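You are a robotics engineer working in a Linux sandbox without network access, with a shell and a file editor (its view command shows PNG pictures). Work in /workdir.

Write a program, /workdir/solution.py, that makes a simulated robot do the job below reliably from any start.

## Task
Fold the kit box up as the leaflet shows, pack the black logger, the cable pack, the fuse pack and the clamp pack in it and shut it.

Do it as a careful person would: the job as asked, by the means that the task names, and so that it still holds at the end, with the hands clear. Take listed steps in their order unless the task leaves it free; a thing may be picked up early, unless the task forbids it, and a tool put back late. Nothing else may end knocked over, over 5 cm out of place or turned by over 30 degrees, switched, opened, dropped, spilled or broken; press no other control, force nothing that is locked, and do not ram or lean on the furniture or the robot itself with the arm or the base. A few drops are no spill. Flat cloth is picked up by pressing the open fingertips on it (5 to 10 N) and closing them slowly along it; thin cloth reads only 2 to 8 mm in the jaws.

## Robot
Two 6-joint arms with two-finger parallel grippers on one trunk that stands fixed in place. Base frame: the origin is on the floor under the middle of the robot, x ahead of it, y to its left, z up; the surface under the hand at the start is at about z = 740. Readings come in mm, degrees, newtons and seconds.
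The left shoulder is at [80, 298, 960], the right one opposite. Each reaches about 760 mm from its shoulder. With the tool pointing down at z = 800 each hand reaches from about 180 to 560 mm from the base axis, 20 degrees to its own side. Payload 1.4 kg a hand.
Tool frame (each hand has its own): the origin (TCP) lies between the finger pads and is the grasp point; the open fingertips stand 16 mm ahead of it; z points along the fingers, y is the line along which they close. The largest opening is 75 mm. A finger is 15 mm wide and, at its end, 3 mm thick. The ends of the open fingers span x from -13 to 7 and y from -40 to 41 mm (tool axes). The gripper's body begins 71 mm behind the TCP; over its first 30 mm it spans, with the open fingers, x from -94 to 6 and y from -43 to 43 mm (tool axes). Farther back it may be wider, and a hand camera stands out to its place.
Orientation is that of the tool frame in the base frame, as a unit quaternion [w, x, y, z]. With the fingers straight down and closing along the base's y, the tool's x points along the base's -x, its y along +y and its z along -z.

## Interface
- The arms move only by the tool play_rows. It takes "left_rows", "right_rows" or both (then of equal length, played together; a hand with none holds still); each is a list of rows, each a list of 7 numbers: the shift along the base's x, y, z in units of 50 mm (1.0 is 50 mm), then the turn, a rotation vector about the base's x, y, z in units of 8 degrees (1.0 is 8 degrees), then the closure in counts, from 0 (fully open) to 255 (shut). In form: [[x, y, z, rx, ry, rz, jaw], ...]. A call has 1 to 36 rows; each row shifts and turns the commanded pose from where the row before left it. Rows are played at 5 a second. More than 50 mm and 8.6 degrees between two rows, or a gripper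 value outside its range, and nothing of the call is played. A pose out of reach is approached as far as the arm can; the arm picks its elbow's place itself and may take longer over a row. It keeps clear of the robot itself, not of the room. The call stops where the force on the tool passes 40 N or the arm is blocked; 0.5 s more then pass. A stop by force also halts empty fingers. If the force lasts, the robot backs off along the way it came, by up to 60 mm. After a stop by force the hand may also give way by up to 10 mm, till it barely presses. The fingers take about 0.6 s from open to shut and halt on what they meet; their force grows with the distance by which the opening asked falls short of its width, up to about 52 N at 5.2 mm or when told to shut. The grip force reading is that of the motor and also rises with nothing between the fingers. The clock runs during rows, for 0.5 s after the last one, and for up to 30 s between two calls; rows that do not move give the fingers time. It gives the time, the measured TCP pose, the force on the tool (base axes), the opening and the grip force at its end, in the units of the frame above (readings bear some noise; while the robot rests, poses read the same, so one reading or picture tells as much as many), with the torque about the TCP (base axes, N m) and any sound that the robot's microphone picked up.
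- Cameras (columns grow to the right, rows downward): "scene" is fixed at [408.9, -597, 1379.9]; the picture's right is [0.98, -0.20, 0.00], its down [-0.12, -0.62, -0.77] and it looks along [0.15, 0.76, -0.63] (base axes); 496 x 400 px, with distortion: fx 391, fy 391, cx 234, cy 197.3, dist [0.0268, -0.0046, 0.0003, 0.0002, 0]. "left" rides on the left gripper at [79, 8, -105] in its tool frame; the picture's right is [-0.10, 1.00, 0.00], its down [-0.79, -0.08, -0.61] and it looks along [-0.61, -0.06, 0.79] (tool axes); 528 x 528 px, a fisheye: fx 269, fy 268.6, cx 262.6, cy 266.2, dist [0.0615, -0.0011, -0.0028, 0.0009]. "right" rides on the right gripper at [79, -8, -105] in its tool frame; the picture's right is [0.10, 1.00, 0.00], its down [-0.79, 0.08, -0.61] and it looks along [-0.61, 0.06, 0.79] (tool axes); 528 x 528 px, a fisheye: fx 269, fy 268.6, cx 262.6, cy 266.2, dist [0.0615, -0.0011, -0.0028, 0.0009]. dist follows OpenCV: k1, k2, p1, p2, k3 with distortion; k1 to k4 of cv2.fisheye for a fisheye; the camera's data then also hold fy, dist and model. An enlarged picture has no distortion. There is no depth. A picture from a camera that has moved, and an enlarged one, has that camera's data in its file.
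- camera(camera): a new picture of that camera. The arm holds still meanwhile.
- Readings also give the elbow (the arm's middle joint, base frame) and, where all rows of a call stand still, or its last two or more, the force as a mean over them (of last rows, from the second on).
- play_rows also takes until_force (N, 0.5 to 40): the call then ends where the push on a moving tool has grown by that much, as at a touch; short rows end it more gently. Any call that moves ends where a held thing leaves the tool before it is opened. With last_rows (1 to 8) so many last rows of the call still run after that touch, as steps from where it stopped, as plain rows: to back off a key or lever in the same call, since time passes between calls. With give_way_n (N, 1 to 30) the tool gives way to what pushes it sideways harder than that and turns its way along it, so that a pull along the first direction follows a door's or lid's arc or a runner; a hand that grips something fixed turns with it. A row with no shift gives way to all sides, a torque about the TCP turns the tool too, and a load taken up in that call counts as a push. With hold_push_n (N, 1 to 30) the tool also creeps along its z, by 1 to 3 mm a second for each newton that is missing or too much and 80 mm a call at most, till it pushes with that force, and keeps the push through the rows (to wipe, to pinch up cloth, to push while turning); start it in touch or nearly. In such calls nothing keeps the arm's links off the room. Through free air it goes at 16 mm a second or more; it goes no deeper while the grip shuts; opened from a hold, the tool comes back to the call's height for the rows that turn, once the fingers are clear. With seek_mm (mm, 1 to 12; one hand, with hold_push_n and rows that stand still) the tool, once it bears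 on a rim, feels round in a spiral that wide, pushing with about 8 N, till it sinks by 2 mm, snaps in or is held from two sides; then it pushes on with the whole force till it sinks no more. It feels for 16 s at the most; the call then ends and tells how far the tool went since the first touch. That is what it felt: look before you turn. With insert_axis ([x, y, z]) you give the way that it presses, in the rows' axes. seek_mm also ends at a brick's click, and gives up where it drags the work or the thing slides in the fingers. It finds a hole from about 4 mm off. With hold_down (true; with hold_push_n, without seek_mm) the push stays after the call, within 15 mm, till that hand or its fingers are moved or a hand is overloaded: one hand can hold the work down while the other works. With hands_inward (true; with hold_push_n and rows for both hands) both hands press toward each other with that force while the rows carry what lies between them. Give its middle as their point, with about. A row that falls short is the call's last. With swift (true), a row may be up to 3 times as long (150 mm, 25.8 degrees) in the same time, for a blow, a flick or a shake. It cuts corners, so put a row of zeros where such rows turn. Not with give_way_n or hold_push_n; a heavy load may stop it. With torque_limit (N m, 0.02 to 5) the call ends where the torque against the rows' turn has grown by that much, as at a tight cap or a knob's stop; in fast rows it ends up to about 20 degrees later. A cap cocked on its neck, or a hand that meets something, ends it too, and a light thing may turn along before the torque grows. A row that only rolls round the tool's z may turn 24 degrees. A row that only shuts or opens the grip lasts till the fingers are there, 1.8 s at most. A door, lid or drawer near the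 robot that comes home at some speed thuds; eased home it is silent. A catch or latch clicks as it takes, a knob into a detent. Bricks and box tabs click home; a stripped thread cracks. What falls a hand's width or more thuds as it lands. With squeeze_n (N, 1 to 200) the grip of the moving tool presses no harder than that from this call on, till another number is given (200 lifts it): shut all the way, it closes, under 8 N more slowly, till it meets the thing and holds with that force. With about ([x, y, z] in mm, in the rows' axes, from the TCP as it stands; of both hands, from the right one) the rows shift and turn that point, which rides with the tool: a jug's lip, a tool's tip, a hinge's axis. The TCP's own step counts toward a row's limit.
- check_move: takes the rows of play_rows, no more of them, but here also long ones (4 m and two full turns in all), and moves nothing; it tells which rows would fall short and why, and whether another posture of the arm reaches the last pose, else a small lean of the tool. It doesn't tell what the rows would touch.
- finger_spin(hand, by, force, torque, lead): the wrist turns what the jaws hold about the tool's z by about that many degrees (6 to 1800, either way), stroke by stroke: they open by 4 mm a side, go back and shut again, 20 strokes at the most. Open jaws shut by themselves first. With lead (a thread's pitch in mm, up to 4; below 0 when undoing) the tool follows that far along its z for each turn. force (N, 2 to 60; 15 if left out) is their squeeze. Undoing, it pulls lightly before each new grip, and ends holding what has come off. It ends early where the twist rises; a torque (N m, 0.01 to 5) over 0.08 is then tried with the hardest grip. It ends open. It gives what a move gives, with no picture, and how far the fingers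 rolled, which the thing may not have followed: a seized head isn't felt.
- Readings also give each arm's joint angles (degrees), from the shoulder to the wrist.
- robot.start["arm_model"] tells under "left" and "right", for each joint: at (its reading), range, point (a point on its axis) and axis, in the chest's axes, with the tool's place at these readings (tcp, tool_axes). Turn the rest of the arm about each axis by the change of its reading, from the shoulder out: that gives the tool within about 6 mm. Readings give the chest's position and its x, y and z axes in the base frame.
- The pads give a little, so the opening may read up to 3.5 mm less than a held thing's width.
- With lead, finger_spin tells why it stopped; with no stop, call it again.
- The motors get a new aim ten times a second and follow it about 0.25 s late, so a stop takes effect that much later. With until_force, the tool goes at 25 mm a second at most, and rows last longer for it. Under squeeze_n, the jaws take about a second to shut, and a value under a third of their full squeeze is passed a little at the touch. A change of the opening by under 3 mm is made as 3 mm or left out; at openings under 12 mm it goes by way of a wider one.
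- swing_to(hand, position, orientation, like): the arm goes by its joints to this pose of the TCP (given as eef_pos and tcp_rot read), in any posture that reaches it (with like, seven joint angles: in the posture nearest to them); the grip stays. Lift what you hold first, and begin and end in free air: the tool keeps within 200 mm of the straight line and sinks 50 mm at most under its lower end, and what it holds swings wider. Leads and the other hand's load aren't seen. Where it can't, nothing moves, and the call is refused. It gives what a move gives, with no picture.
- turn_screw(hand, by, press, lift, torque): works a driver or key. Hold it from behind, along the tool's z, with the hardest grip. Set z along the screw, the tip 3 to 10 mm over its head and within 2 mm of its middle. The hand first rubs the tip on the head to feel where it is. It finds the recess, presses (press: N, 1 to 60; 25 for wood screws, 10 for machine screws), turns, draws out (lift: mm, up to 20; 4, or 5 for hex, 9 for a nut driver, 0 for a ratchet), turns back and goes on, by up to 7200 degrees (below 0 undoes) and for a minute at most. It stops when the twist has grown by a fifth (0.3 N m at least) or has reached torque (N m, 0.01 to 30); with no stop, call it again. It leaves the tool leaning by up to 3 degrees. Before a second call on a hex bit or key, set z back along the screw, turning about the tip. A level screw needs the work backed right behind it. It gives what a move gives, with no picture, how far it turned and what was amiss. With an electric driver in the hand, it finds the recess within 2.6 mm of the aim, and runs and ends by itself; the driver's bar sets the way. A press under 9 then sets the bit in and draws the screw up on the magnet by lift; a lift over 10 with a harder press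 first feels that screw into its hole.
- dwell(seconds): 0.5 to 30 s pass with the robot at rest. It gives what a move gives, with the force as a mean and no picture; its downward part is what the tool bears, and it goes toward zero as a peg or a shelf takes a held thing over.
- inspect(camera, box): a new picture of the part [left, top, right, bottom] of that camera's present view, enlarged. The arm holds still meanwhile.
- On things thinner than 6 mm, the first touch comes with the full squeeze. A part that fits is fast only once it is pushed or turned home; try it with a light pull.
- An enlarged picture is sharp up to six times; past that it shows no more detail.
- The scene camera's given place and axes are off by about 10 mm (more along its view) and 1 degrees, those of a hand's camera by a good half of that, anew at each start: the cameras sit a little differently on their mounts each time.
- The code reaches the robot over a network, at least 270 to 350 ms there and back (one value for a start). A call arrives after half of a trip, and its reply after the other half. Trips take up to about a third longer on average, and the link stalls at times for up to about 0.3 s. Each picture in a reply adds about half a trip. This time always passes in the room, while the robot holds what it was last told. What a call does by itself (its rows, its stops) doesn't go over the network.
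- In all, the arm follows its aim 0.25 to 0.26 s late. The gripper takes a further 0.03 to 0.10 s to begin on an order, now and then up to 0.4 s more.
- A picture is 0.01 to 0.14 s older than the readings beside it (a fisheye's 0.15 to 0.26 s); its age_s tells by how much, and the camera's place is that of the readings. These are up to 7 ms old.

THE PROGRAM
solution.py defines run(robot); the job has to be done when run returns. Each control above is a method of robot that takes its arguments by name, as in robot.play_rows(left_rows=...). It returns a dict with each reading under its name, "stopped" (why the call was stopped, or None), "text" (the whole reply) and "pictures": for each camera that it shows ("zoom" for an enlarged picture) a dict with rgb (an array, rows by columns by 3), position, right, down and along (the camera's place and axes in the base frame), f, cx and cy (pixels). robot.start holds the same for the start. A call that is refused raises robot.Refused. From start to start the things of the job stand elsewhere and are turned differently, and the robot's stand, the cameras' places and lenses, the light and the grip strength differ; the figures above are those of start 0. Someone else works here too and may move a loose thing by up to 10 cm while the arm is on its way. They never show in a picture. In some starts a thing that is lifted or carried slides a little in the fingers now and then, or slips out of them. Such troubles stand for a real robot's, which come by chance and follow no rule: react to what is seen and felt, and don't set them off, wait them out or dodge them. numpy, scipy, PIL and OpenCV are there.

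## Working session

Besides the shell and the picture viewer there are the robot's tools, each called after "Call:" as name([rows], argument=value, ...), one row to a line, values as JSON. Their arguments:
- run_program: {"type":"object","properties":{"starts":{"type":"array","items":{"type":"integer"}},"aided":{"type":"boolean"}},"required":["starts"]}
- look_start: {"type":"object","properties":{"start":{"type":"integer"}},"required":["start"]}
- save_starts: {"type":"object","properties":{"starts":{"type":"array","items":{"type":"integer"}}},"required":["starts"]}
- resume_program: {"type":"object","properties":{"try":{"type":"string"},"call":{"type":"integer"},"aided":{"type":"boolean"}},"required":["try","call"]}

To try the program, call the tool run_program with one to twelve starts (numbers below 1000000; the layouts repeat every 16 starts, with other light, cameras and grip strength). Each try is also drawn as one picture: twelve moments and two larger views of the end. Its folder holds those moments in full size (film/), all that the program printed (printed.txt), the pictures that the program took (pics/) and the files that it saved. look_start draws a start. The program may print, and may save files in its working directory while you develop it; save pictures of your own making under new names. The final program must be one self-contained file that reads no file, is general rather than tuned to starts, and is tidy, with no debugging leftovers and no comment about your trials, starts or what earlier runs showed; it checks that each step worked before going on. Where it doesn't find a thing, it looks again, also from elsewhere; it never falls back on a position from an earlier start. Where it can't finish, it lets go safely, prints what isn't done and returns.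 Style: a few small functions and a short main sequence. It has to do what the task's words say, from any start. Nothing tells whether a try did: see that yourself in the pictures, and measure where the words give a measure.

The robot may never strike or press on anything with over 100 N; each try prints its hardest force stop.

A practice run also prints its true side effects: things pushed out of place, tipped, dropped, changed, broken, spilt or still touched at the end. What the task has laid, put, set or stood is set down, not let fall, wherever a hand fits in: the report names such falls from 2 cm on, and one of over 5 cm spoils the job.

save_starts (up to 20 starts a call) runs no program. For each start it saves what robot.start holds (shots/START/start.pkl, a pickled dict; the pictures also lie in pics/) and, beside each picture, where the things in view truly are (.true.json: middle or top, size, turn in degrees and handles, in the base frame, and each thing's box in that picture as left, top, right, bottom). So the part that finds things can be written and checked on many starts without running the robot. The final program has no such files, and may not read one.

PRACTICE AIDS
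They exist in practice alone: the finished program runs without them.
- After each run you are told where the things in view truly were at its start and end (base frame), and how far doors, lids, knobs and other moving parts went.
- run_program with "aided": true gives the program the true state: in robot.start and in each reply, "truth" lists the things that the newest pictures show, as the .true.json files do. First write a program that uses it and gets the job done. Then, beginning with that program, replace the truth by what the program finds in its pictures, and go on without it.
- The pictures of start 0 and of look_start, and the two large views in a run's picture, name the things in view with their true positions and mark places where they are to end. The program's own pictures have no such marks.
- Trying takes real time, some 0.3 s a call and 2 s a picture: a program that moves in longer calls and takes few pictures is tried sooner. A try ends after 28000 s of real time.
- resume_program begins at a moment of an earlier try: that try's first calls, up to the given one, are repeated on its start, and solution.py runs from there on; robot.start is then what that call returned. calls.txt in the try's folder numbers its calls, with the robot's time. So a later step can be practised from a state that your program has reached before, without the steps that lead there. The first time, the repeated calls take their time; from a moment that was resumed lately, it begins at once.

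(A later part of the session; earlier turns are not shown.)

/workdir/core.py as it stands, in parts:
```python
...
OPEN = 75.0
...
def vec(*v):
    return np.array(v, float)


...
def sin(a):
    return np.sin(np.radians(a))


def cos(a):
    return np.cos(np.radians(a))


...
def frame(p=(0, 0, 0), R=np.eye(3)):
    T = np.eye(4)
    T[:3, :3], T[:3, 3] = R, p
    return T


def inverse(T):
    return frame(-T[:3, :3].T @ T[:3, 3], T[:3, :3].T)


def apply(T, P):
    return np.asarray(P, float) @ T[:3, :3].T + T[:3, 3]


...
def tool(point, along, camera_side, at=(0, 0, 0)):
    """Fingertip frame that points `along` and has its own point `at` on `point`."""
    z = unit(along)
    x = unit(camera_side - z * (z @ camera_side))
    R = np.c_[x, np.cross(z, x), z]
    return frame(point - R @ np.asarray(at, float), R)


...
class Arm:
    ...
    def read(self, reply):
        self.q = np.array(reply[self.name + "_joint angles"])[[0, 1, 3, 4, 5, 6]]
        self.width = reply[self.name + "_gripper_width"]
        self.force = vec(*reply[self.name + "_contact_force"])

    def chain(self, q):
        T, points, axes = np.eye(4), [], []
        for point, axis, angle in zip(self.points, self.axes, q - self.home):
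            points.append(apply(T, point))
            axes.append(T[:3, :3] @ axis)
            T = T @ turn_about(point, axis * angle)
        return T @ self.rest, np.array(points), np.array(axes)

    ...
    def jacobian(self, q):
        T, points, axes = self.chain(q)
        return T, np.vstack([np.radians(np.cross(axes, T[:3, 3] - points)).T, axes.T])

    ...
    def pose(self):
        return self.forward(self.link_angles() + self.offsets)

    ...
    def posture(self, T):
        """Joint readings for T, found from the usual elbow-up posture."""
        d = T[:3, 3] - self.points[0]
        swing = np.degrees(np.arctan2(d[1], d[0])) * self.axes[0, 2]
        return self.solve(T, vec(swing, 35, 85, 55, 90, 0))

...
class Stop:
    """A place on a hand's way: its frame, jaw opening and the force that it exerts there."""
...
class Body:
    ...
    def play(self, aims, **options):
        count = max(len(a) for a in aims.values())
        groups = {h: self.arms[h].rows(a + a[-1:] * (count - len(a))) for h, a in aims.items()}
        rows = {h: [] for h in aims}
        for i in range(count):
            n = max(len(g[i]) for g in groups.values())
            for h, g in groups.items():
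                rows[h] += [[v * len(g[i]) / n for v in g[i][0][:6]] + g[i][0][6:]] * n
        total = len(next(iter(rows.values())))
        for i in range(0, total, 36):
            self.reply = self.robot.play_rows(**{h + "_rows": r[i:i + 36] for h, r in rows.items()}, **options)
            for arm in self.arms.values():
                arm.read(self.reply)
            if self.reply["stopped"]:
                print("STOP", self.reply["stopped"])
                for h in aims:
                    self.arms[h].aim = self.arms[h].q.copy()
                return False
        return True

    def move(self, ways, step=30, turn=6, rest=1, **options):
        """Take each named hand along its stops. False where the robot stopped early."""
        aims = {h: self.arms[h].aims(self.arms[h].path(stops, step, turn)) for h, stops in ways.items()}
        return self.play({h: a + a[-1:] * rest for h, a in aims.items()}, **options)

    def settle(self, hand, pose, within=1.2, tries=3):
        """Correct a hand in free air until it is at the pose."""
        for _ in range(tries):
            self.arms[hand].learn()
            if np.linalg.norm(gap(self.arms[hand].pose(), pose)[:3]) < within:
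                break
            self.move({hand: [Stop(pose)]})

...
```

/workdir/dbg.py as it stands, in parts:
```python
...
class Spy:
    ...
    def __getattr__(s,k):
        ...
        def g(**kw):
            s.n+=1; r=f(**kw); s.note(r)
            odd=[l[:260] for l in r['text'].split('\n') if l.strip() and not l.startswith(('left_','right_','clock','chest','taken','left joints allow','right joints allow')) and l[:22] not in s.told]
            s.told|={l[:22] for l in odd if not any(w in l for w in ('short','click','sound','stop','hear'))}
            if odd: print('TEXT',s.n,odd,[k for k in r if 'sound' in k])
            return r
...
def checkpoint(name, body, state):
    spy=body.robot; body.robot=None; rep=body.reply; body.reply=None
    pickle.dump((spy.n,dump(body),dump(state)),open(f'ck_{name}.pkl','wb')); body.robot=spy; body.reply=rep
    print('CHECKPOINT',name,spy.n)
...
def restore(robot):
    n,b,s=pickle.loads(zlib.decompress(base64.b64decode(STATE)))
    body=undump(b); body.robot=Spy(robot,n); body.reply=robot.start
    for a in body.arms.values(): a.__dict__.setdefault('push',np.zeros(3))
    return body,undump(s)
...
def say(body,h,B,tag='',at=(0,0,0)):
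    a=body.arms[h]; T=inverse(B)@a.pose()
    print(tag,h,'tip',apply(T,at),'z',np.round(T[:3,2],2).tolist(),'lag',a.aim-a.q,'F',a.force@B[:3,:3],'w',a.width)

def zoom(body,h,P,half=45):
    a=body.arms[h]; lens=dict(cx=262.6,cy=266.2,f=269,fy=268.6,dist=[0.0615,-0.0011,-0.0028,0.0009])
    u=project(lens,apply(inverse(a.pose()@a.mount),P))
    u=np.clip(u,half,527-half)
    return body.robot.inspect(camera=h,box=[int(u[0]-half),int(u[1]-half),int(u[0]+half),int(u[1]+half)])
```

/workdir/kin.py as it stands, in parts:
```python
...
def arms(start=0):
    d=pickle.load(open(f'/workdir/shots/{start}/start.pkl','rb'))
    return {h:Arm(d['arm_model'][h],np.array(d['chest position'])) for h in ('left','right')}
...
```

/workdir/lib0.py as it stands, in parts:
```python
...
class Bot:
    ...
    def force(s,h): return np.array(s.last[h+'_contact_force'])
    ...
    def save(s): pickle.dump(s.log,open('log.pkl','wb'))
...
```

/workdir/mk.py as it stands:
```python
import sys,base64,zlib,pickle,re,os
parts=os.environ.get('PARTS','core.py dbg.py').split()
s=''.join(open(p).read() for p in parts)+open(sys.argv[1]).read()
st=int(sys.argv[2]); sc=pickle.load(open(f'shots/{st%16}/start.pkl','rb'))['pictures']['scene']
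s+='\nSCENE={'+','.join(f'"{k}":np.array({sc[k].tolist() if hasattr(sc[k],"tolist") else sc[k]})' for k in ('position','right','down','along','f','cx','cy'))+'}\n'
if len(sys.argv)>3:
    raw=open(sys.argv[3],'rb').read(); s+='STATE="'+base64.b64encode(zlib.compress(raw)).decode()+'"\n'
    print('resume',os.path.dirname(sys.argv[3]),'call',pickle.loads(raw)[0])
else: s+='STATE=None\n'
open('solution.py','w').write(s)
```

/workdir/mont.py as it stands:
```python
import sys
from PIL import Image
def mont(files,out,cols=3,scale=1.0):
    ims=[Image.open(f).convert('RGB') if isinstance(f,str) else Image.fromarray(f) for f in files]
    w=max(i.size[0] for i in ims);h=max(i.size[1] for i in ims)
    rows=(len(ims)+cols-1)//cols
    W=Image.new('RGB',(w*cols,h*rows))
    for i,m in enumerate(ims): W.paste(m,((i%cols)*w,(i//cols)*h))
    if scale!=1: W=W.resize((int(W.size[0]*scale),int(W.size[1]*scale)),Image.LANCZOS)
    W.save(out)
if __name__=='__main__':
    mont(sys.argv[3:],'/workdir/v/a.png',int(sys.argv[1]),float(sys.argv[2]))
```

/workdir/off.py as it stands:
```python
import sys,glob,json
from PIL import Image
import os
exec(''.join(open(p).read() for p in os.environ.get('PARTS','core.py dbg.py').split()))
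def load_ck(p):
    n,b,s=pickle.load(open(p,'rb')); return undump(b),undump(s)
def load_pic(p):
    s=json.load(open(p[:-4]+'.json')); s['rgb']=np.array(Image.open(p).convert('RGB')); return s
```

Call:
resume_program(try="007_start13", call=27, aided=true)

```text
start 13: the program ran to its end; ended at 85 s after 15 calls; force stops 0; side effects: none; picture: runs/013_start13/film.png
truly, at the start (base frame, mm): kit box middle [443.0, 120.0, 741.0], turned -173.0 degrees; black logger middle [343.0, -296.0, 749.0], turned 59.0 degrees; kit box inside top [443.0, 119.0, 743.0], turned -173.0 degrees; cable pack middle [537.0, -328.0, 749.0], turned 2.0 degrees; fuse pack middle [352.0, 429.0, 748.0], turned 20.0 degrees; clamp pack middle [482.0, 400.0, 749.0], turned -171.0 degrees; kit box right front ear middle [315.0, 218.0, 741.0], turned to -0.0 degrees (shut 90.0, open 0.0); kit box right side middle [328.0, 107.0, 741.0], turned to 0.0 degrees (shut 90.0, open 0.0); kit box right back ear middle [341.0, -3.0, 741.0], turned to 0.0 degrees (shut 90.0, open 0.0); kit box right lid wing middle [364.0, -111.0, 741.0], turned to 0.0 degrees (shut 90.0, open 0.0); kit box front wall middle [430.0, 231.0, 741.0], turned to -0.0 degrees (shut 90.0, open 0.0); kit box wall top middle [427.0, 258.0, 741.0], turned to -0.0 degrees (shut 90.0, open 0.0); kit box inner wall middle [423.0, 286.0, 741.0], turned to -0.0 degrees (shut 90.0, open 0.0); kit box back wall middle [456.0, 10.0, 741.0], turned to -0.0 degrees (shut 90.0, open 0.0); kit box lid middle [468.0, -96.0, 741.0], turned to 0.0 degrees (shut 90.0, open 0.0); kit box lid flap middle [480.0, -196.0, 741.0], turned to 0.0 degrees (shut 90.0, open 0.0)
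truly, at the end (base frame, mm): kit box middle [444.0, 121.0, 741.0], turned -174.0 degrees; black logger middle [343.0, -296.0, 749.0], turned 59.0 degrees; kit box inside top [444.0, 119.0, 743.0], turned -174.0 degrees; cable pack middle [537.0, -328.0, 749.0], turned 2.0 degrees; fuse pack middle [352.0, 429.0, 748.0], turned 20.0 degrees; clamp pack middle [482.0, 400.0, 749.0], turned -171.0 degrees; kit box right back ear middle [341.0, -2.0, 743.0], turned to 0.0 degrees (shut 90.0, open 0.0); kit box right side middle [329.0, 108.0, 743.0], turned to 3.5 degrees (shut 90.0, open 0.0); kit box right lid wing middle [363.0, -110.0, 742.0], turned to 0.1 degrees (shut 90.0, open 0.0); kit box right front ear middle [316.0, 220.0, 743.0], turned to 0.0 degrees (shut 90.0, open 0.0); kit box back wall middle [456.0, 10.0, 741.0], turned to 0.0 degrees (shut 90.0, open 0.0); kit box front wall middle [432.0, 232.0, 742.0], turned to 0.0 degrees (shut 90.0, open 0.0); kit box lid middle [468.0, -95.0, 742.0], turned to -0.0 degrees (shut 90.0, open 0.0); kit box wall top middle [428.0, 259.0, 742.0], turned to -0.0 degrees (shut 90.0, open 0.0); kit box inner wall middle [425.0, 287.0, 742.0], turned to -0.0 degrees (shut 90.0, open 0.0); kit box lid flap middle [480.0, -196.0, 741.0], turned to -0.0 degrees (shut 90.0, open 0.0)
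truly, parts that move: kit box right front ear turns from 90 (shut) to 0 (open) degrees: -0 at the start, -0 to -0 on the way, 0 at the end; kit box right side turns from 90 (shut) to 0 (open) degrees: 0 at the start, 0 to 17.4 on the way, 3.5 at the end; kit box right back ear turns from 90 (shut) to 0 (open) degrees: 0 at the start, 0 to 0 on the way, 0 at the end; kit box right lid wing turns from 90 (shut) to 0 (open) degrees: 0 at the start, 0 to 0.1 on the way, 0.1 at the end; kit box front wall turns from 90 (shut) to 0 (open) degrees: -0 at the start, -0 to -0 on the way, 0 at the end; kit box wall top turns from 90 (shut) to 0 (open) degrees: -0 at the start, -0 to -0 on the way, -0 at the end; kit box inner wall turns from 90 (shut) to 0 (open) degrees: -0 at the start, -0 to -0 on the way, -0 at the end; kit box back wall turns from 90 (shut) to 0 (open) degrees: -0 at the start, -0 to 0.1 on the way, 0 at the end
hover A [-71.2  39.8  12.3] B [-145.9   39.6    5.8] w 75.0 F [ 2.2 -1.6 -1.2] g 0.0 0.0 443.0
down A [-75.1  40.5   0.8] B [-149.6   41.    -1.2] w 74.6 F [ 1.4 -0.6 28.1] g 0.0 0.0 443.0
TEXT 34 ['5.86 times; it has an f, cx and cy of its own'] []
pinch A [-85.2  42.1   1.9] B [-145.9   41.5   -0.1] w 60.8 F [-1.7 -4.2 25. ] g 19.1 0.1 441.0
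TEXT 36 ['5.85 times; it has an f, cx and cy of its own'] []
-5 A [-83.1  40.8   2.3] B [-143.3   40.4    6.3] w 60.3 F [-6.  -3.3 27.7] g 20.9 7.4 441.0
-10 A [-82.8  40.4   2.1] B [-142.1   40.1   11.1] w 59.9 F [-4.9 -2.1 27.9] g 18.5 13.6 441.0
TEXT 40 ['5.84 times; it has an f, cx and cy of its own'] []
-14 A [-97.   41.    3.3] B [-140.4   40.5   15. ] w 44.9 F [-1.6 -2.3 25.9] g 14.3 17.4 441.0
off A [-81.8  39.   50.2] B [-154.1   37.9   69.4] w 74.8 F [ 0.6  0.2 -1.2] g 0.1 3.5 444.0
CHECKPOINT lift 42
```

```bash
cd /workdir; cat > e7.py <<'E'
def run(robot):
    body,B=restore(robot); L,R=body.arms['left'],body.arms['right']; M=B[:3,:3]
    def P(x,w,lean,y=20,h=3):
        T=tool(vec(0,0,0),vec(sin(lean),0,-cos(lean)),Y)
        s=np.sign(T[0,1])
        return B@tool(vec(x,y,h),vec(sin(lean),0,-cos(lean)),Y,(0,s*w/2,0))
    def tell(tag,pic=True):
        T=inverse(B)@L.pose(); s=np.sign(T[0,1])
        if pic: zoom(body,'right',apply(B,(-105,20,30)),60)
        print(tag,'A',apply(T,(0,s*L.width/2,0)),'B',apply(T,(0,-s*L.width/2,0)),'w',L.width,'F',L.force@M,'g',body.reply['left_grip_force'],body.robot.truth['right side']['now'],body.robot.truth['kit box']['centre'][0])
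    body.move({'right':[Stop(B@tool(vec(-115,-150,20),vec(0,sin(45),-cos(45)),-Y),OPEN,free=True)]})
    lean,x,F,w=5,-83,28,63
    body.move({'left':[Stop(frame(Z*50)@P(x,w,lean),w,free=True),Stop(frame(Z*10)@P(x,w,lean))]}); body.settle('left',frame(Z*10)@P(x,w,lean)); tell('hover',0)
    body.move({'left':[Stop(P(x,w,lean)),Stop(P(x,w,3),push=(0,0,-F))]},step=4,rest=2); tell('down',0)
    body.move({'left':[Stop(P(x,60,3),0,push=(0,0,-F))]},rest=5,squeeze_n=15); tell('pinch')
    for a,sq in ((-10,15),(-20,20),(-30,22),(-40,22),(-50,22)):
        w=L.width
        body.move({'left':[Stop(P(-90,w,a),0,push=(0,0,-F))]},turn=3,rest=1,squeeze_n=sq); tell(a)
        if L.width<35: break
    body.move({'left':[Stop(L.pose(),75),Stop(frame(Z*50)@L.pose(),75)]}); tell('off')
    checkpoint('lift',body,B)
E
python3 mk.py e7.py 13 runs/007_start13/ck_cal.pkl
```

```text
resume runs/007_start13 call 27
```

Call:
resume_program(try="007_start13", call=27, aided=true)

```text
start 13: the program ran to its end; ended at 90 s after 20 calls; force stops 0; side effects: none; picture: runs/014_start13/film.png
truly, at the start (base frame, mm): kit box middle [443.0, 120.0, 741.0], turned -173.0 degrees; black logger middle [343.0, -296.0, 749.0], turned 59.0 degrees; kit box inside top [443.0, 119.0, 743.0], turned -173.0 degrees; cable pack middle [537.0, -328.0, 749.0], turned 2.0 degrees; fuse pack middle [352.0, 429.0, 748.0], turned 20.0 degrees; clamp pack middle [482.0, 400.0, 749.0], turned -171.0 degrees; kit box right front ear middle [315.0, 218.0, 741.0], turned to -0.0 degrees (shut 90.0, open 0.0); kit box right side middle [328.0, 107.0, 741.0], turned to 0.0 degrees (shut 90.0, open 0.0); kit box right back ear middle [341.0, -3.0, 741.0], turned to 0.0 degrees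 (shut 90.0, open 0.0); kit box right lid wing middle [364.0, -111.0, 741.0], turned to 0.0 degrees (shut 90.0, open 0.0); kit box front wall middle [430.0, 231.0, 741.0], turned to -0.0 degrees (shut 90.0, open 0.0); kit box wall top middle [427.0, 258.0, 741.0], turned to -0.0 degrees (shut 90.0, open 0.0); kit box inner wall middle [423.0, 286.0, 741.0], turned to -0.0 degrees (shut 90.0, open 0.0); kit box back wall middle [456.0, 10.0, 741.0], turned to -0.0 degrees (shut 90.0, open 0.0); kit box lid middle [468.0, -96.0, 741.0], turned to 0.0 degrees (shut 90.0, open 0.0); kit box lid flap middle [480.0, -196.0, 741.0], turned to 0.0 degrees (shut 90.0, open 0.0)
truly, at the end (base frame, mm): kit box middle [442.0, 122.0, 742.0], turned -173.0 degrees; black logger middle [343.0, -296.0, 749.0], turned 59.0 degrees; kit box inside top [442.0, 120.0, 743.0], turned -173.0 degrees; cable pack middle [537.0, -328.0, 749.0], turned 2.0 degrees; fuse pack middle [352.0, 429.0, 748.0], turned 20.0 degrees; clamp pack middle [482.0, 400.0, 749.0], turned -171.0 degrees; kit box right back ear middle [342.0, -2.0, 750.0], turned to 0.0 degrees (shut 90.0, open 0.0); kit box right lid wing middle [364.0, -110.0, 742.0], turned to 0.0 degrees (shut 90.0, open 0.0); kit box right side middle [328.0, 108.0, 750.0], turned to 20.7 degrees (shut 90.0, open 0.0); kit box right front ear middle [314.0, 219.0, 750.0], turned to 0.1 degrees (shut 90.0, open 0.0); kit box lid middle [469.0, -94.0, 741.0], turned to 0.0 degrees (shut 90.0, open 0.0); kit box back wall middle [455.0, 12.0, 742.0], turned to -0.0 degrees (shut 90.0, open 0.0); kit box front wall middle [428.0, 233.0, 742.0], turned to 0.8 degrees (shut 90.0, open 0.0); kit box wall top middle [424.0, 260.0, 742.0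], turned to 0.1 degrees (shut 90.0, open 0.0); kit box inner wall middle [421.0, 287.0, 743.0], turned to 0.0 degrees (shut 90.0, open 0.0); kit box lid flap middle [481.0, -194.0, 742.0], turned to 0.3 degrees (shut 90.0, open 0.0)
truly, parts that move: kit box right front ear turns from 90 (shut) to 0 (open) degrees: -0 at the start, -0 to 0.1 on the way, 0.1 at the end; kit box right side turns from 90 (shut) to 0 (open) degrees: 0 at the start, 0 to 46.5 on the way, 20.7 at the end; kit box right back ear turns from 90 (shut) to 0 (open) degrees: 0 at the start, 0 to 0 on the way, 0 at the end; kit box right lid wing turns from 90 (shut) to 0 (open) degrees: 0 at the start, 0 to 0 on the way, 0 at the end; kit box front wall turns from 90 (shut) to 0 (open) degrees: -0 at the start, -0 to 0.8 on the way, 0.8 at the end; kit box wall top turns from 90 (shut) to 0 (open) degrees: -0 at the start, -0 to 0.1 on the way, 0.1 at the end; kit box inner wall turns from 90 (shut) to 0 (open) degrees: -0 at the start, -0 to -0 on the way, 0 at the end; kit box back wall turns from 90 (shut) to 0 (open) degrees: -0 at the start, -0 to 0.1 on the way, -0 at the end
hover A [-82.4  21.   12.6] B [-145.1   20.7    7.3] w 63.0 F [-0.2  0.3 -0.2] g 0.0 0.0 443.0
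down A [-85.1  22.2   2.2] B [-147.8   22.4    0. ] w 62.7 F [-0.1 -1.3 26.9] g 0.1 0.0 443.0
TEXT 35 ['4.18 times; it has an f, cx and cy of its own'] []
pinch A [-90.6  23.4   3.4] B [-144.7   22.9    1.1] w 54.2 F [-0.7 -2.1 21.6] g 8.7 0.0 440.0
-10 A [-90.6  23.6   2.5] B [-143.6   23.4   10.6] w 53.6 F [-4.4 -1.4 24.5] g 13.4 12.5 440.0
-20 A [-95.4  24.8   3.2] B [-140.    24.2   19.4] w 47.5 F [-2.5 -1.8 22.2] g 8.4 22.7 440.0
-30 A [-97.5  24.3   3.5] B [-135.8   23.8   26.5] w 44.7 F [-3.1 -0.1 22.1] g 21.5 33.0 440.0
-40 A [-96.9  24.8   3.3] B [-130.6   24.2   32.7] w 44.7 F [-3.4 -0.4 22.7] g 21.3 43.0 440.0
-50 A [-96.2  24.9   2.8] B [-128.1   24.3   33.9] w 44.5 F [ 2.1 -3.8 25.7] g 21.1 46.5 440.0
off A [-91.6  22.3  43.9] B [-147.    18.8   93.5] w 74.5 F [ 3.4 -1.8 -1.4] g 0.0 20.7 442.0
CHECKPOINT lift 47
```

```bash
cd /workdir; cat > e8.py <<'E'
def run(robot):
    body,B=restore(robot); L,R=body.arms['left'],body.arms['right']; M=B[:3,:3]
    def W(th,r,y=0):
        d=vec(-cos(th),0,sin(th))
        return B@tool(vec(-92.4,y,1.5)+r*d,-d,Y)
    def tell(tag,pic=True):
        T=inverse(B)@L.pose(); s=np.sign(T[0,1])
        if pic: zoom(body,'right',apply(B,(-95,0,30)),70)
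        k=body.robot.truth['kit box']
        print(tag,'tip',T[:3,3],'ang %.1f'%np.degrees(np.arctan2(-T[2,2],T[0,2])),'w',L.width,'F',L.force@M,'g',body.reply['left_grip_force'],'SIDE',body.robot.truth['right side']['now'],k['centre'],k['tilt'])
        return body.robot.truth['right side']['now']
    now=tell('start')
    for goal,wait in ((75,0),(90,0),(90,8),(110,0),(130,0)):
        th=max(45,now); r=22
        body.move({'left':[Stop(W(th,70),48,free=True),Stop(W(th,r))]},step=15); body.settle('left',W(th,r))
        body.move({'left':[Stop(W(th,r),0)]},rest=5,squeeze_n=45); tell('grip')
        body.move({'left':[Stop(W(th,r-3),0,push=(0,0,-5)),Stop(W(goal,r-3),0,push=(0,0,-6))]},turn=4,rest=2)
        if wait: body.robot.dwell(seconds=wait)
        tell(goal)
        body.move({'left':[Stop(W(goal,r),75),Stop(W(goal-15,r+5),75),Stop(W(goal-15,75),75)]},rest=2); now=tell('off')
    body.robot.dwell(seconds=20); tell('later')
    checkpoint('lift',body,B)
E
python3 mk.py e8.py 13 runs/014_start13/ck_lift.pkl
```

```text
resume runs/014_start13 call 47
```

Call:
resume_program(try="014_start13", call=47, aided=true)

```text
start 13: the program ran to its end; ended at 205 s after 54 calls; force stops 11, the hardest at 40 N; side effects: none; picture: runs/015_start13/film.png
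truly, at the start (base frame, mm): kit box middle [443.0, 120.0, 741.0], turned -173.0 degrees; black logger middle [343.0, -296.0, 749.0], turned 59.0 degrees; kit box inside top [443.0, 119.0, 743.0], turned -173.0 degrees; cable pack middle [537.0, -328.0, 749.0], turned 2.0 degrees; fuse pack middle [352.0, 429.0, 748.0], turned 20.0 degrees; clamp pack middle [482.0, 400.0, 749.0], turned -171.0 degrees; kit box right front ear middle [315.0, 218.0, 741.0], turned to -0.0 degrees (shut 90.0, open 0.0); kit box right side middle [328.0, 107.0, 741.0], turned to 0.0 degrees (shut 90.0, open 0.0); kit box right back ear middle [341.0, -3.0, 741.0], turned to 0.0 degrees (shut 90.0, open 0.0); kit box right lid wing middle [364.0, -111.0, 741.0], turned to 0.0 degrees (shut 90.0, open 0.0); kit box front wall middle [430.0, 231.0, 741.0], turned to -0.0 degrees (shut 90.0, open 0.0); kit box wall top middle [427.0, 258.0, 741.0], turned to -0.0 degrees (shut 90.0, open 0.0); kit box inner wall middle [423.0, 286.0, 741.0], turned to -0.0 degrees (shut 90.0, open 0.0); kit box back wall middle [456.0, 10.0, 741.0], turned to -0.0 degrees (shut 90.0, open 0.0); kit box lid middle [468.0, -96.0, 741.0], turned to 0.0 degrees (shut 90.0, open 0.0); kit box lid flap middle [480.0, -196.0, 741.0], turned to 0.0 degrees (shut 90.0, open 0.0)
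truly, at the end (base frame, mm): kit box middle [552.0, 131.0, 741.0], turned -176.0 degrees; black logger middle [343.0, -296.0, 749.0], turned 59.0 degrees; kit box inside top [552.0, 129.0, 743.0], turned -176.0 degrees; cable pack middle [537.0, -328.0, 749.0], turned 2.0 degrees; fuse pack middle [352.0, 429.0, 748.0], turned 20.0 degrees; clamp pack middle [482.0, 400.0, 749.0], turned -171.0 degrees; kit box right side middle [439.0, 123.0, 753.0], turned to 27.6 degrees (shut 90.0, open 0.0); kit box right back ear middle [447.0, 13.0, 753.0], turned to 0.0 degrees (shut 90.0, open 0.0); kit box right lid wing middle [463.0, -96.0, 742.0], turned to 0.4 degrees (shut 90.0, open 0.0); kit box right front ear middle [431.0, 235.0, 753.0], turned to 0.1 degrees (shut 90.0, open 0.0); kit box back wall middle [560.0, 20.0, 742.0], turned to 0.0 degrees (shut 90.0, open 0.0); kit box front wall middle [544.0, 242.0, 742.0], turned to 0.0 degrees (shut 90.0, open 0.0); kit box lid middle [568.0, -86.0, 742.0], turned to -0.0 degrees (shut 90.0, open 0.0); kit box wall top middle [542.0, 270.0, 742.0], turned to 0.1 degrees (shut 90.0, open 0.0); kit box inner wall middle [540.0, 297.0, 742.0], turned to 0.0 degrees (shut 90.0, open 0.0); kit box lid flap middle [575.0, -187.0, 742.0], turned to 0.3 degrees (shut 90.0, open 0.0)
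truly, parts that move: kit box right front ear turns from 90 (shut) to 0 (open) degrees: -0 at the start, -0 to 0.1 on the way, 0.1 at the end; kit box right side turns from 90 (shut) to 0 (open) degrees: 0 at the start, 0 to 70.3 on the way, 27.6 at the end; kit box right back ear turns from 90 (shut) to 0 (open) degrees: 0 at the start, 0 to 0 on the way, 0 at the end; kit box right lid wing turns from 90 (shut) to 0 (open) degrees: 0 at the start, 0 to 0.4 on the way, 0.4 at the end; kit box front wall turns from 90 (shut) to 0 (open) degrees: -0 at the start, -0 to 0.8 on the way, 0 at the end; kit box wall top turns from 90 (shut) to 0 (open) degrees: -0 at the start, -0 to 0.1 on the way, 0.1 at the end; kit box inner wall turns from 90 (shut) to 0 (open) degrees: -0 at the start, -0 to -0 on the way, 0 at the end; kit box back wall turns from 90 (shut) to 0 (open) degrees: -0 at the start, -0 to 0.1 on the way, 0 at the end
eadings are from after the stop); the commanded pose is now the measured one
TEXT 82 ['stops so far: 9, the hardest at 40 N', 'stopped in row 2 (left hand): the force on the tool passed its limit at 40 N (the readings are from after the stop); the commanded pose is now the measured one'] []
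STOP stopped in row 2 (left hand): the force on the tool passed its limit at 40 N (the readings are from after the stop); the commanded pose is now the measured one
TEXT 83 ['stops so far: 9, the hardest at 40 N'] []
TEXT 84 ['stops so far: 9, the hardest at 40 N'] []
grip tip [-111.6    6.7   16.1] ang 45.2 w 0.0 F [-0.5  0.4  1.9] g 0.0 SIDE 29.5 [519.0, 126.0, 742.0] 0
TEXT 86 ['stops so far: 9, the hardest at 40 N'] []
110 tip [-88.5   5.5   9.2] ang 109.5 w 0.0 F [-3.2  2.2  0.5] g 0.2 SIDE 29.5 [519.0, 126.0, 742.0] 0
TEXT 88 ['stops so far: 9, the hardest at 40 N'] []
off tip [-92.    2.7  71.6] ang 96.7 w 74.8 F [ 0.4 -0.3 -1.8] g 0.1 SIDE 27.8 [540.0, 129.0, 741.0] 0
TEXT 90 ['stops so far: 10, the hardest at 40 N', 'stopped in row 14 (left hand): the force on the tool passed its limit at 40 N (the readings are from after the stop); the commanded pose is now the measured one'] []
STOP stopped in row 14 (left hand): the force on the tool passed its limit at 40 N (the readings are from after the stop); the commanded pose is now the measured one
TEXT 91 ['stops so far: 10, the hardest at 40 N'] []
TEXT 92 ['stops so far: 10, the hardest at 40 N'] []
TEXT 93 ['stops so far: 10, the hardest at 40 N'] []
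TEXT 94 ['stops so far: 11, the hardest at 40 N', 'stopped in row 1 (left hand): the force on the tool passed its limit at 40 N (the readings are from after the stop); the commanded pose is now the measured one'] []
STOP stopped in row 1 (left hand): the force on the tool passed its limit at 40 N (the readings are from after the stop); the commanded pose is now the measured one
grip tip [-110.4    4.2   19.7] ang 44.6 w 39.1 F [-1.4 -1.1  3.6] g 0.0 SIDE 27.8 [540.0, 129.0, 741.0] 0
TEXT 96 ['stops so far: 11, the hardest at 40 N'] []
130 tip [-78.4   0.1   4.2] ang 125.8 w 0.1 F [-3.2  0.8  2.4] g 0.1 SIDE 27.8 [540.0, 129.0, 741.0] 0
TEXT 98 ['stops so far: 11, the hardest at 40 N'] []
off tip [-65.8  -1.   67.1] ang 116.1 w 75.0 F [-3.6  1.9  0. ] g 0.1 SIDE 27.6 [552.0, 131.0, 741.0] 0
TEXT 100 ['stops so far: 11, the hardest at 40 N'] []
later tip [-65.8  -1.   67.1] ang 116.1 w 75.0 F [-3.6  1.9  0. ] g 0.1 SIDE 27.6 [552.0, 131.0, 741.0] 0
CHECKPOINT lift 101
```

```bash
cd /workdir; grep -v "^TEXT" runs/015_start13/printed.txt | head -22 | cut -c1-170; python3 mont.py 4 0.6 $(ls runs/015_start13/pics/*.png | head -8)
```

```text
start tip [-119.3   20.5   68.7] ang 131.7 w 74.5 F [ 3.4 -1.8 -1.4] g 0.0 SIDE 20.7 [442.0, 122.0, 742.0] 0
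STOP stopped in row 2 (left hand): the force on the tool passed its limit at 40 N (the readings are from after the stop); the commanded pose is now the measured one
grip tip [-109.7   -3.4   20.5] ang 44.2 w 41.0 F [-2.9  0.5  2. ] g 0.0 SIDE 20.7 [443.0, 122.0, 742.0] 0
75 tip [-82.6  -1.3  27. ] ang 71.3 w 2.1 F [-2.7  1.9 10.1] g 55.5 SIDE 70.3 [462.0, 125.0, 741.0] 0
off tip [-130.2   -0.4   66.5] ang 60.5 w 75.0 F [ 0.9  0.3 -1.5] g 0.0 SIDE 34.1 [469.0, 125.0, 741.0] 0
STOP stopped in row 8 (left hand): the force on the tool passed its limit at 40 N (the readings are from after the stop); the commanded pose is now the measured one
STOP stopped in row 2 (left hand): the force on the tool passed its limit at 40 N (the readings are from after the stop); the commanded pose is now the measured one
STOP stopped in row 2 (left hand): the force on the tool passed its limit at 40 N (the readings are from after the stop); the commanded pose is now the measured one
grip tip [-109.5    2.    20.3] ang 44.3 w 40.3 F [-1.6  0.   2.9] g 0.0 SIDE 32.6 [469.0, 125.0, 741.0] 0
90 tip [-75.7   2.2  39.4] ang 85.3 w 3.8 F [-2.8  0.6 16.7] g 43.6 SIDE 68.9 [476.0, 127.0, 741.0] 0
off tip [-119.1    3.6   68.8] ang 77.0 w 74.8 F [ 0.5  0.1 -2.6] g 0.1 SIDE 27.6 [479.0, 127.0, 742.0] 0
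STOP stopped in row 11 (left hand): the force on the tool passed its limit at 40 N (the readings are from after the stop); the commanded pose is now the measured one
STOP stopped in row 2 (left hand): the force on the tool passed its limit at 40 N (the readings are from after the stop); the commanded pose is now the measured one
grip tip [-112.     7.1   14.4] ang 45.8 w 0.0 F [-1.9  1.6  2. ] g 42.7 SIDE 27.6 [479.0, 127.0, 742.0] 0
90 tip [-104.8   12.1    7.6] ang 92.7 w 0.0 F [-3.4  2.2  0.8] g 41.9 SIDE 28.1 [485.0, 127.0, 742.0] 0
off tip [-118.6    4.1   69.9] ang 77.2 w 74.8 F [ 0.8  0.4 -1.9] g 0.0 SIDE 29.5 [519.0, 126.0, 742.0] 0
STOP stopped in row 11 (left hand): the force on the tool passed its limit at 40 N (the readings are from after the stop); the commanded pose is now the measured one
STOP stopped in row 2 (left hand): the force on the tool passed its limit at 40 N (the readings are from after the stop); the commanded pose is now the measured one
STOP stopped in row 2 (left hand): the force on the tool passed its limit at 40 N (the readings are from after the stop); the commanded pose is now the measured one
grip tip [-111.6    6.7   16.1] ang 45.2 w 0.0 F [-0.5  0.4  1.9] g 0.0 SIDE 29.5 [519.0, 126.0, 742.0] 0
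110 tip [-88.5   5.5   9.2] ang 109.5 w 0.0 F [-3.2  2.2  0.5] g 0.2 SIDE 29.5 [519.0, 126.0, 742.0] 0
off tip [-92.    2.7  71.6] ang 96.7 w 74.8 F [ 0.4 -0.3 -1.8] g 0.1 SIDE 27.8 [540.0, 129.0, 741.0] 0
```

View /workdir/v/a.png

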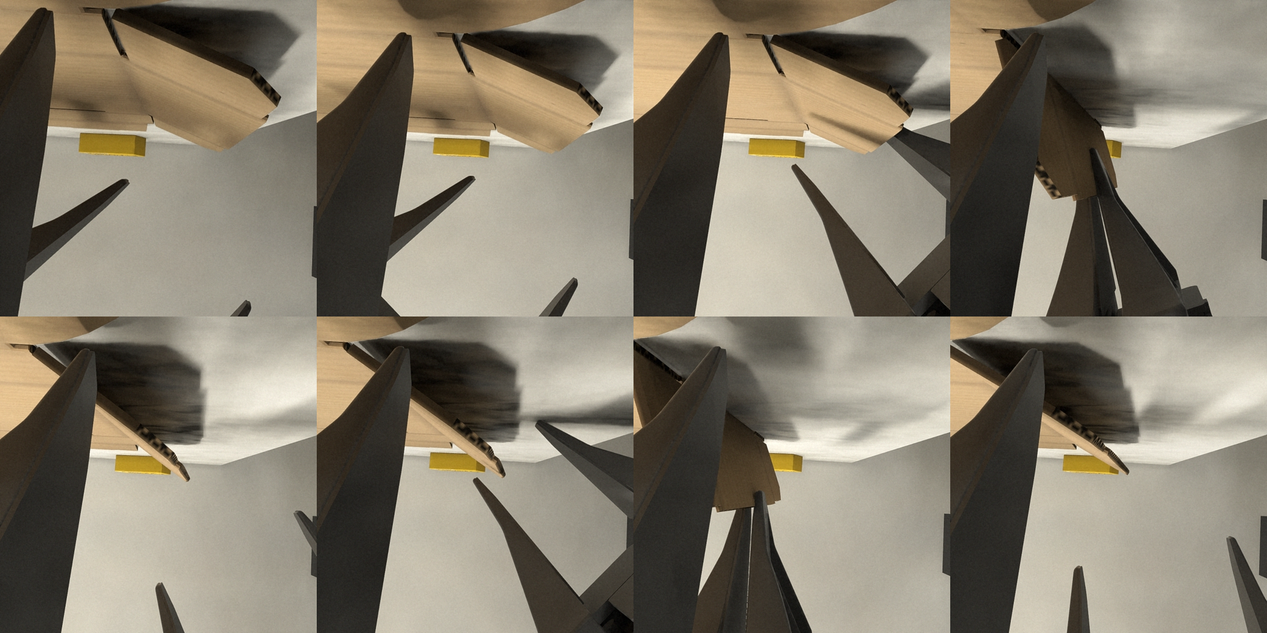

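```bash
cd /workdir; ls runs/015_start13/film; grep -n "" runs/015_start13/calls.txt | sed -n 48,62p; grep "^TEXT" runs/015_start13/printed.txt | head -5 | cut -c1-300; python3 - <<'E'
from PIL import Image
import glob
fs=sorted(glob.glob('runs/015_start13/film/*.png'))[1:7]
W=Image.new('RGB',(1350,900))
for i,f in enumerate(fs):
    im=Image.open(f); W.paste(im.crop((60,40,310,290)).resize((450,450),Image.BICUBIC).point(lambda v:255*(v/255)**0.6),(450*(i%3),450*(i//3)))
W.save('v/a.png')
E
```

```text
00_55s.png
01_68s.png
02_75s.png
03_87s.png
04_100s.png
05_112s.png
06_119s.png
07_135s.png
08_153s.png
09_171s.png
10_183s.png
11_205s.png
48:48 90.2 s inspect
49:49 95.2 s play_rows
50:50 96.4 s play_rows
51:51 97.7 s play_rows
52:52 98.9 s play_rows
53:53 99.9 s play_rows
54:54 100.2 s inspect
55:55 103.4 s play_rows
56:56 103.7 s inspect
57:57 106.5 s play_rows
58:58 106.8 s inspect
59:59 109.5 s play_rows
60:60 110.9 s play_rows
61:61 112.2 s play_rows
62:62 113.4 s play_rows
TEXT 48 ['3.51 times; it has an f, cx and cy of its own'] []
TEXT 53 ['stops so far: 1, the hardest at 40 N', 'stopped in row 2 (left hand): the force on the tool passed its limit at 40 N (the readings are from after the stop); the commanded pose is now the measured one'] []
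TEXT 55 ['stops so far: 1, the hardest at 40 N'] []
TEXT 57 ['stops so far: 1, the hardest at 40 N'] []
TEXT 59 ['stops so far: 2, the hardest at 40 N', 'stopped in row 8 (left hand): the force on the tool passed its limit at 40 N (the readings are from after the stop); the commanded pose is now the measured one'] []
```

View /workdir/v/a.png

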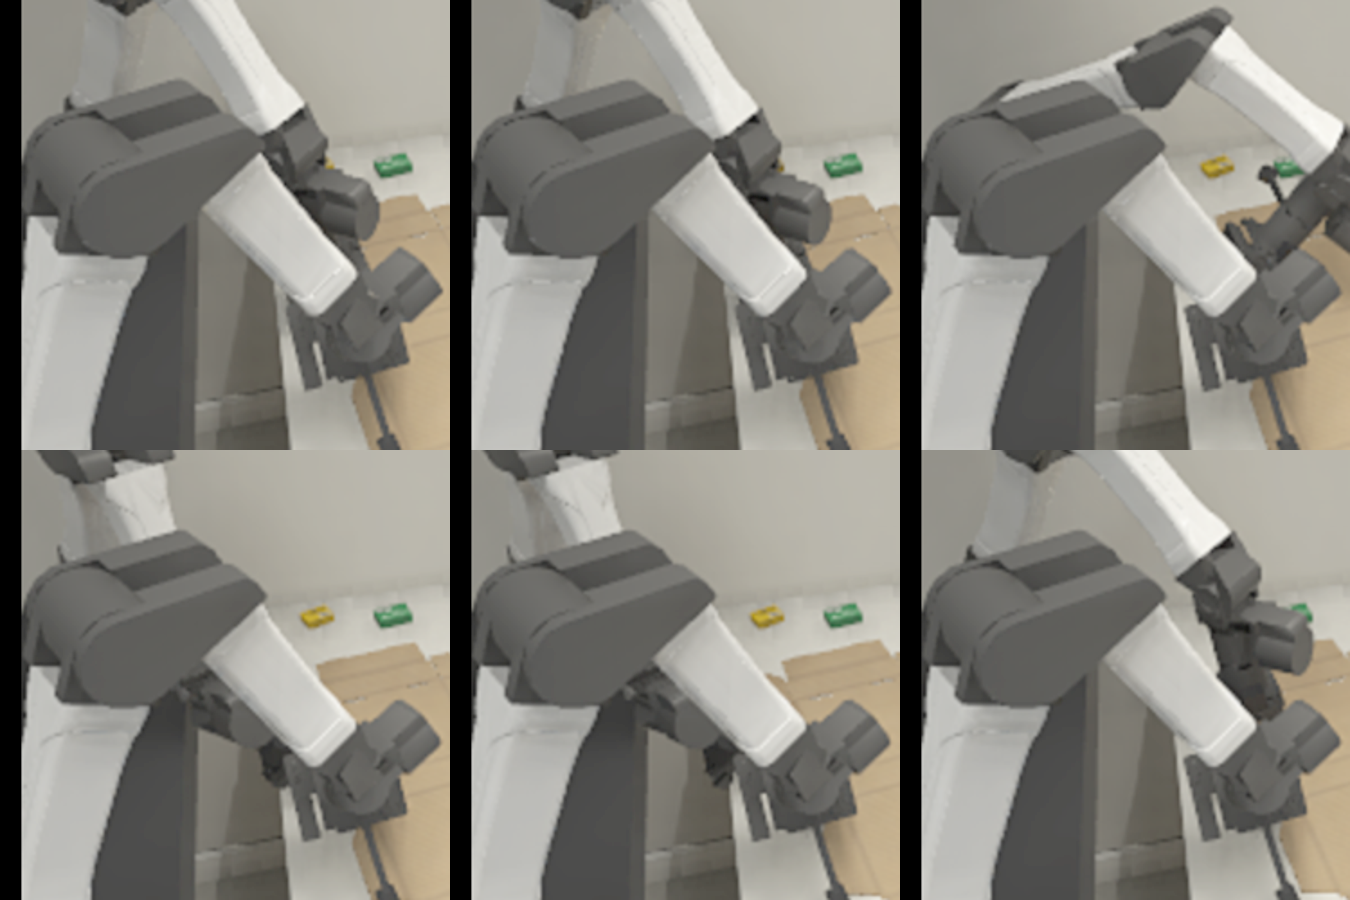

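```bash
cd /workdir; cat > a9.py <<'E'
exec(open('off.py').read())
body,B=load_ck('runs/014_start13/ck_lift.pkl'); L=body.arms['left']
def W(th,r,y=0):
    d=vec(-cos(th),0,sin(th))
    return B@tool(vec(-92.4,y,1.5)+r*d,-d,Y)
for th in (45,60,75,90,110,130,136):
    q,e=L.posture(W(th,22)); T,P,A=L.chain(q); J=L.jacobian(q)[1]
    print(th,q,e,'J4',P[3],'J6',P[5],np.round(np.linalg.svd(J*np.r_[[1]*3,[3]*3][:,None])[1],2))
E
python3 a9.py
```

```text
45 [ 58.9  32.1 137.2 -12.6 127.6 -33.2] 0.00014750544614320146 J4 [196.9  73.6 954.2] J6 [236.2  50.3 860.5] [11.6  7.2  4.   2.9  1.9  1.1]
60 [ 51.7  27.8 130.2   4.1 112.6 -36. ] 4.765653395840358e-05 J4 [240.1  72.2 989.1] J6 [271.1  54.9 887.6] [11.9  7.4  3.9  3.1  1.9  1.2]
75 [ 44.5  29.3 119.6  20.3  99.  -40.4] 4.455633075464505e-05 J4 [ 293.4   70.8 1011.6] J6 [311.8  60.4 904.7] [11.9  7.5  3.9  3.5  2.   1.3]
90 [ 38.1  35.9 105.7  37.   87.2 -45.9] 8.752741364189007e-05 J4 [ 354.3   69.4 1019.6] J6 [355.5  66.4 910.4] [11.6  7.6  4.3  3.6  2.1  1.2]
110 [ 31.3  51.   81.7  61.7  74.8 -54.4] 5.5617063686414594e-05 J4 [ 440.8   68.3 1004.6] J6 [413.1  74.3 899.9] [10.7  7.5  5.1  3.6  2.4  1. ]
130 [ 26.7  68.8  55.4  85.5  66.  -62.9] 7.143728569043379 J4 [509.   74.5 967.2] J6 [455.5  85.3 874.9] [9.7 7.4 5.7 3.7 2.4 0.7]
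136 [ 25.6  69.3  55.8  85.5  63.9 -64.1] 17.457391065878824 J4 [512.7  83.4 961.8] J6 [457.6  92.6 870.7] [9.7 7.4 5.7 3.7 2.4 0.7]
```

```bash
cd /workdir; sed -i "s/'taken',/'taken','stops so far',/; s/and l\[:22\] not in s.told\]/and l[:22] not in s.told and 'times; it has' not in l]/" dbg.py; sed -i 's/                print("STOP", self.reply\["stopped"\])\n//' core.py; python3 - <<'E'
s=open('/workdir/core.py').read()
s=s.replace('                print("STOP", self.reply["stopped"])\n','')
s=s.replace("                    self.arms[h].aim = self.arms[h].q.copy()\n","                    self.arms[h].aim, self.arms[h].push = self.arms[h].q.copy(), np.zeros(3)\n")
open('/workdir/core.py','w').write(s)
E
cat > e9.py <<'E'
def run(robot):
    body,B=restore(robot); L,R=body.arms['left'],body.arms['right']; M=B[:3,:3]
    def W(th,r=36,off=5,y=40):
        d=vec(-cos(th),0,sin(th)); n=vec(-sin(th),0,-cos(th))
        return B@tool(vec(-92.4,y,1.5)+r*d+off*n,vec(sin(32),-.35,-cos(32)),Y)
    N=lambda th,F:M@vec(sin(th),0,cos(th))*F
    def tell(tag,pic=True):
        T=inverse(B)@L.pose()
        if pic: zoom(body,'right',apply(B,(-95,0,30)),90)
        k=body.robot.truth['kit box']
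        print(body.reply['clock'],tag,'tip',T[:3,3],'F',L.force@M,'SIDE',body.robot.truth['right side']['now'],k['centre'],k['tilt'])
        return body.robot.truth['right side']['now']
    H=B@tool(vec(-20,-70,3),vec(0,.9,-1),-Y)
    body.move({'left':[Stop(frame(Z*50)@W(15),0,free=True)]})
    body.move({'right':[Stop(frame(Z*60)@H,40,free=True),Stop(frame(Z*8)@H)]})
    body.move({'right':[Stop(H),Stop(H,push=(0,0,-20))]},step=4,rest=2); say(body,'right',B,'hold')
    body.move({'left':[Stop(frame(M@vec(-25,0,50))@W(15)),Stop(frame(M@vec(-25,0,0))@W(15)),Stop(W(15))]},step=12)
    now=tell('start')
    for goal,wait in ((90,0),(90,10),(110,0),(130,0),(150,0),(170,0)):
        body.move({'left':[Stop(W(t),push=N(t,7)) for t in np.r_[np.arange(now,goal,10),goal]]},step=6,rest=2)
        if wait: body.robot.dwell(seconds=wait)
        tell(goal)
        body.move({'left':[Stop(W(t)) for t in np.arange(goal,goal*.5-25,-10)]},step=6,rest=2); now=tell('off')
    body.robot.dwell(seconds=20); tell('later')
    checkpoint('lift',body,B)
E
python3 mk.py e9.py 13 runs/014_start13/ck_lift.pkl
```

```text
resume runs/014_start13 call 47
```

Call:
resume_program(try="014_start13", call=47, aided=true)

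```text
start 13: the program ran to its end; ended at 203 s after 32 calls; force stops 2, the hardest at 56 N; side effects: kit box is still touched; picture: runs/016_start13/film.png
truly, at the start (base frame, mm): kit box middle [443.0, 120.0, 741.0], turned -173.0 degrees; black logger middle [343.0, -296.0, 749.0], turned 59.0 degrees; kit box inside top [443.0, 119.0, 743.0], turned -173.0 degrees; cable pack middle [537.0, -328.0, 749.0], turned 2.0 degrees; fuse pack middle [352.0, 429.0, 748.0], turned 20.0 degrees; clamp pack middle [482.0, 400.0, 749.0], turned -171.0 degrees; kit box right front ear middle [315.0, 218.0, 741.0], turned to -0.0 degrees (shut 90.0, open 0.0); kit box right side middle [328.0, 107.0, 741.0], turned to 0.0 degrees (shut 90.0, open 0.0); kit box right back ear middle [341.0, -3.0, 741.0], turned to 0.0 degrees (shut 90.0, open 0.0); kit box right lid wing middle [364.0, -111.0, 741.0], turned to 0.0 degrees (shut 90.0, open 0.0); kit box front wall middle [430.0, 231.0, 741.0], turned to -0.0 degrees (shut 90.0, open 0.0); kit box wall top middle [427.0, 258.0, 741.0], turned to -0.0 degrees (shut 90.0, open 0.0); kit box inner wall middle [423.0, 286.0, 741.0], turned to -0.0 degrees (shut 90.0, open 0.0); kit box back wall middle [456.0, 10.0, 741.0], turned to -0.0 degrees (shut 90.0, open 0.0); kit box lid middle [468.0, -96.0, 741.0], turned to 0.0 degrees (shut 90.0, open 0.0); kit box lid flap middle [480.0, -196.0, 741.0], turned to 0.0 degrees (shut 90.0, open 0.0)
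truly, at the end (base frame, mm): kit box middle [475.0, 119.0, 741.0], turned -180.0 degrees; black logger middle [343.0, -296.0, 749.0], turned 59.0 degrees; kit box inside top [475.0, 117.0, 743.0], turned -180.0 degrees; cable pack middle [537.0, -328.0, 749.0], turned 2.0 degrees; fuse pack middle [352.0, 429.0, 748.0], turned 20.0 degrees; clamp pack middle [482.0, 400.0, 749.0], turned -171.0 degrees; kit box back wall middle [475.0, 8.0, 741.0], turned to 0.0 degrees (shut 90.0, open 0.0); kit box right side middle [359.0, 118.0, 749.0], turned to 17.1 degrees (shut 90.0, open 0.0); kit box right back ear middle [360.0, 8.0, 749.0], turned to 0.2 degrees (shut 90.0, open 0.0); kit box right front ear middle [359.0, 231.0, 749.0], turned to 0.1 degrees (shut 90.0, open 0.0); kit box lid middle [475.0, -98.0, 741.0], turned to -0.0 degrees (shut 90.0, open 0.0); kit box right lid wing middle [369.0, -102.0, 742.0], turned to 0.0 degrees (shut 90.0, open 0.0); kit box left back ear middle [591.0, 9.0, 742.0], turned to 1.1 degrees (shut 90.0, open 0.0); kit box front wall middle [474.0, 230.0, 742.0], turned to 0.2 degrees (shut 90.0, open 0.0); kit box left side middle [591.0, 119.0, 742.0], turned to 0.0 degrees (shut 90.0, open 0.0); kit box wall top middle [474.0, 258.0, 742.0], turned to 0.1 degrees (shut 90.0, open 0.0)
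truly, parts that move: kit box right front ear turns from 90 (shut) to 0 (open) degrees: -0 at the start, -0 to 0.1 on the way, 0.1 at the end; kit box right side turns from 90 (shut) to 0 (open) degrees: 0 at the start, 0 to 22.3 on the way, 17.1 at the end; kit box right back ear turns from 90 (shut) to 0 (open) degrees: 0 at the start, 0 to 0.2 on the way, 0.2 at the end; kit box right lid wing turns from 90 (shut) to 0 (open) degrees: 0 at the start, 0 to 0 on the way, 0 at the end; kit box front wall turns from 90 (shut) to 0 (open) degrees: -0 at the start, -0 to 0.8 on the way, 0.2 at the end; kit box wall top turns from 90 (shut) to 0 (open) degrees: -0 at the start, -0 to 0.1 on the way, 0.1 at the end; kit box inner wall turns from 90 (shut) to 0 (open) degrees: -0 at the start, -0 to -0 on the way, 0 at the end; kit box back wall turns from 90 (shut) to 0 (open) degrees: -0 at the start, -0 to 0.2 on the way, 0 at the end
hold right tip [-23.7 -73.9   4.6] z [-0.01, 0.66, -0.75] lag [ 0.2  8.4  3.8  4.8  6.1 -0. ] F [-1.3 -2.8 24.1] w 40.0
TEXT 51 ['stopped in row 10 (left hand): the force on the tool passed its limit at 56 N (the readings are from after the stop); the commanded pose is now the measured one'] []
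101.8 start tip [-158.7   49.6    5.8] F [-5.7  1.6 12. ] SIDE 20.7 [443.0, 123.0, 741.0] 0
TEXT 53 ['stopped in row 5 (left hand): the force on the tool passed its limit at 51 N (the readings are from after the stop); the commanded pose is now the measured one'] []
104.0 90 tip [-158.4   49.4    6.3] F [-7.1  1.2 11.8] SIDE 20.7 [443.0, 123.0, 741.0] 0
110.6 off tip [-126.5   43.6   12.2] F [0.9 0.8 1.2] SIDE 22.3 [466.0, 122.0, 741.0] 0
115.1 90 tip [-71.8  32.1  56.6] F [-2.   0.6  0.5] SIDE 22.3 [469.0, 120.0, 742.0] 0
131.3 off tip [-126.5   43.7   11. ] F [ 1.2 -0.3  3. ] SIDE 22.3 [469.0, 120.0, 742.0] 0
136.7 110 tip [-65.1  36.3  49.4] F [-2.2  1.   1.1] SIDE 22.3 [471.0, 119.0, 742.0] 0
142.0 off tip [-123.    44.9   16.4] F [1.1 0.2 2.6] SIDE 22.3 [471.0, 119.0, 742.0] 0
148.3 130 tip [-60.4  41.   36.1] F [-3.1  0.7  0.7] SIDE 22.3 [471.0, 119.0, 742.0] 0
153.8 off tip [-118.9   43.1   21.5] F [1.3 0.2 2.9] SIDE 22.3 [471.0, 119.0, 741.0] 0
161.1 150 tip [-63.9  45.7  14.6] F [-1.9  1.3  1.6] SIDE 22.3 [473.0, 119.0, 742.0] 0
166.8 off tip [-113.5   44.6   25.2] F [0.9 0.5 1.6] SIDE 22.3 [473.0, 119.0, 741.0] 0
175.2 170 tip [-54.2  45.9   8.7] F [-3.6  0.5  7.4] SIDE 17.1 [475.0, 119.0, 742.0] 0
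181.4 off tip [-108.7   42.9   28.6] F [0.7 0.7 2.9] SIDE 17.1 [475.0, 119.0, 741.0] 0
181.4 later tip [-108.7   42.9   28.6] F [0.7 0.7 2.9] SIDE 17.1 [475.0, 119.0, 741.0] 0
CHECKPOINT lift 79
```

```bash
cd /workdir; sed -i 's/W(15)/W(22)/g; s/vec(sin(32),-.35,-cos(32))/vec(sin(32),-.2,-cos(32))/; s/np.arange(now,goal,10)/np.arange(max(now,25),goal,10)/; s/goal\*.5-25/max(goal*.5-25,19)/' e9.py; python3 mk.py e9.py 13 runs/014_start13/ck_lift.pkl
```

```text
resume runs/014_start13 call 47
```

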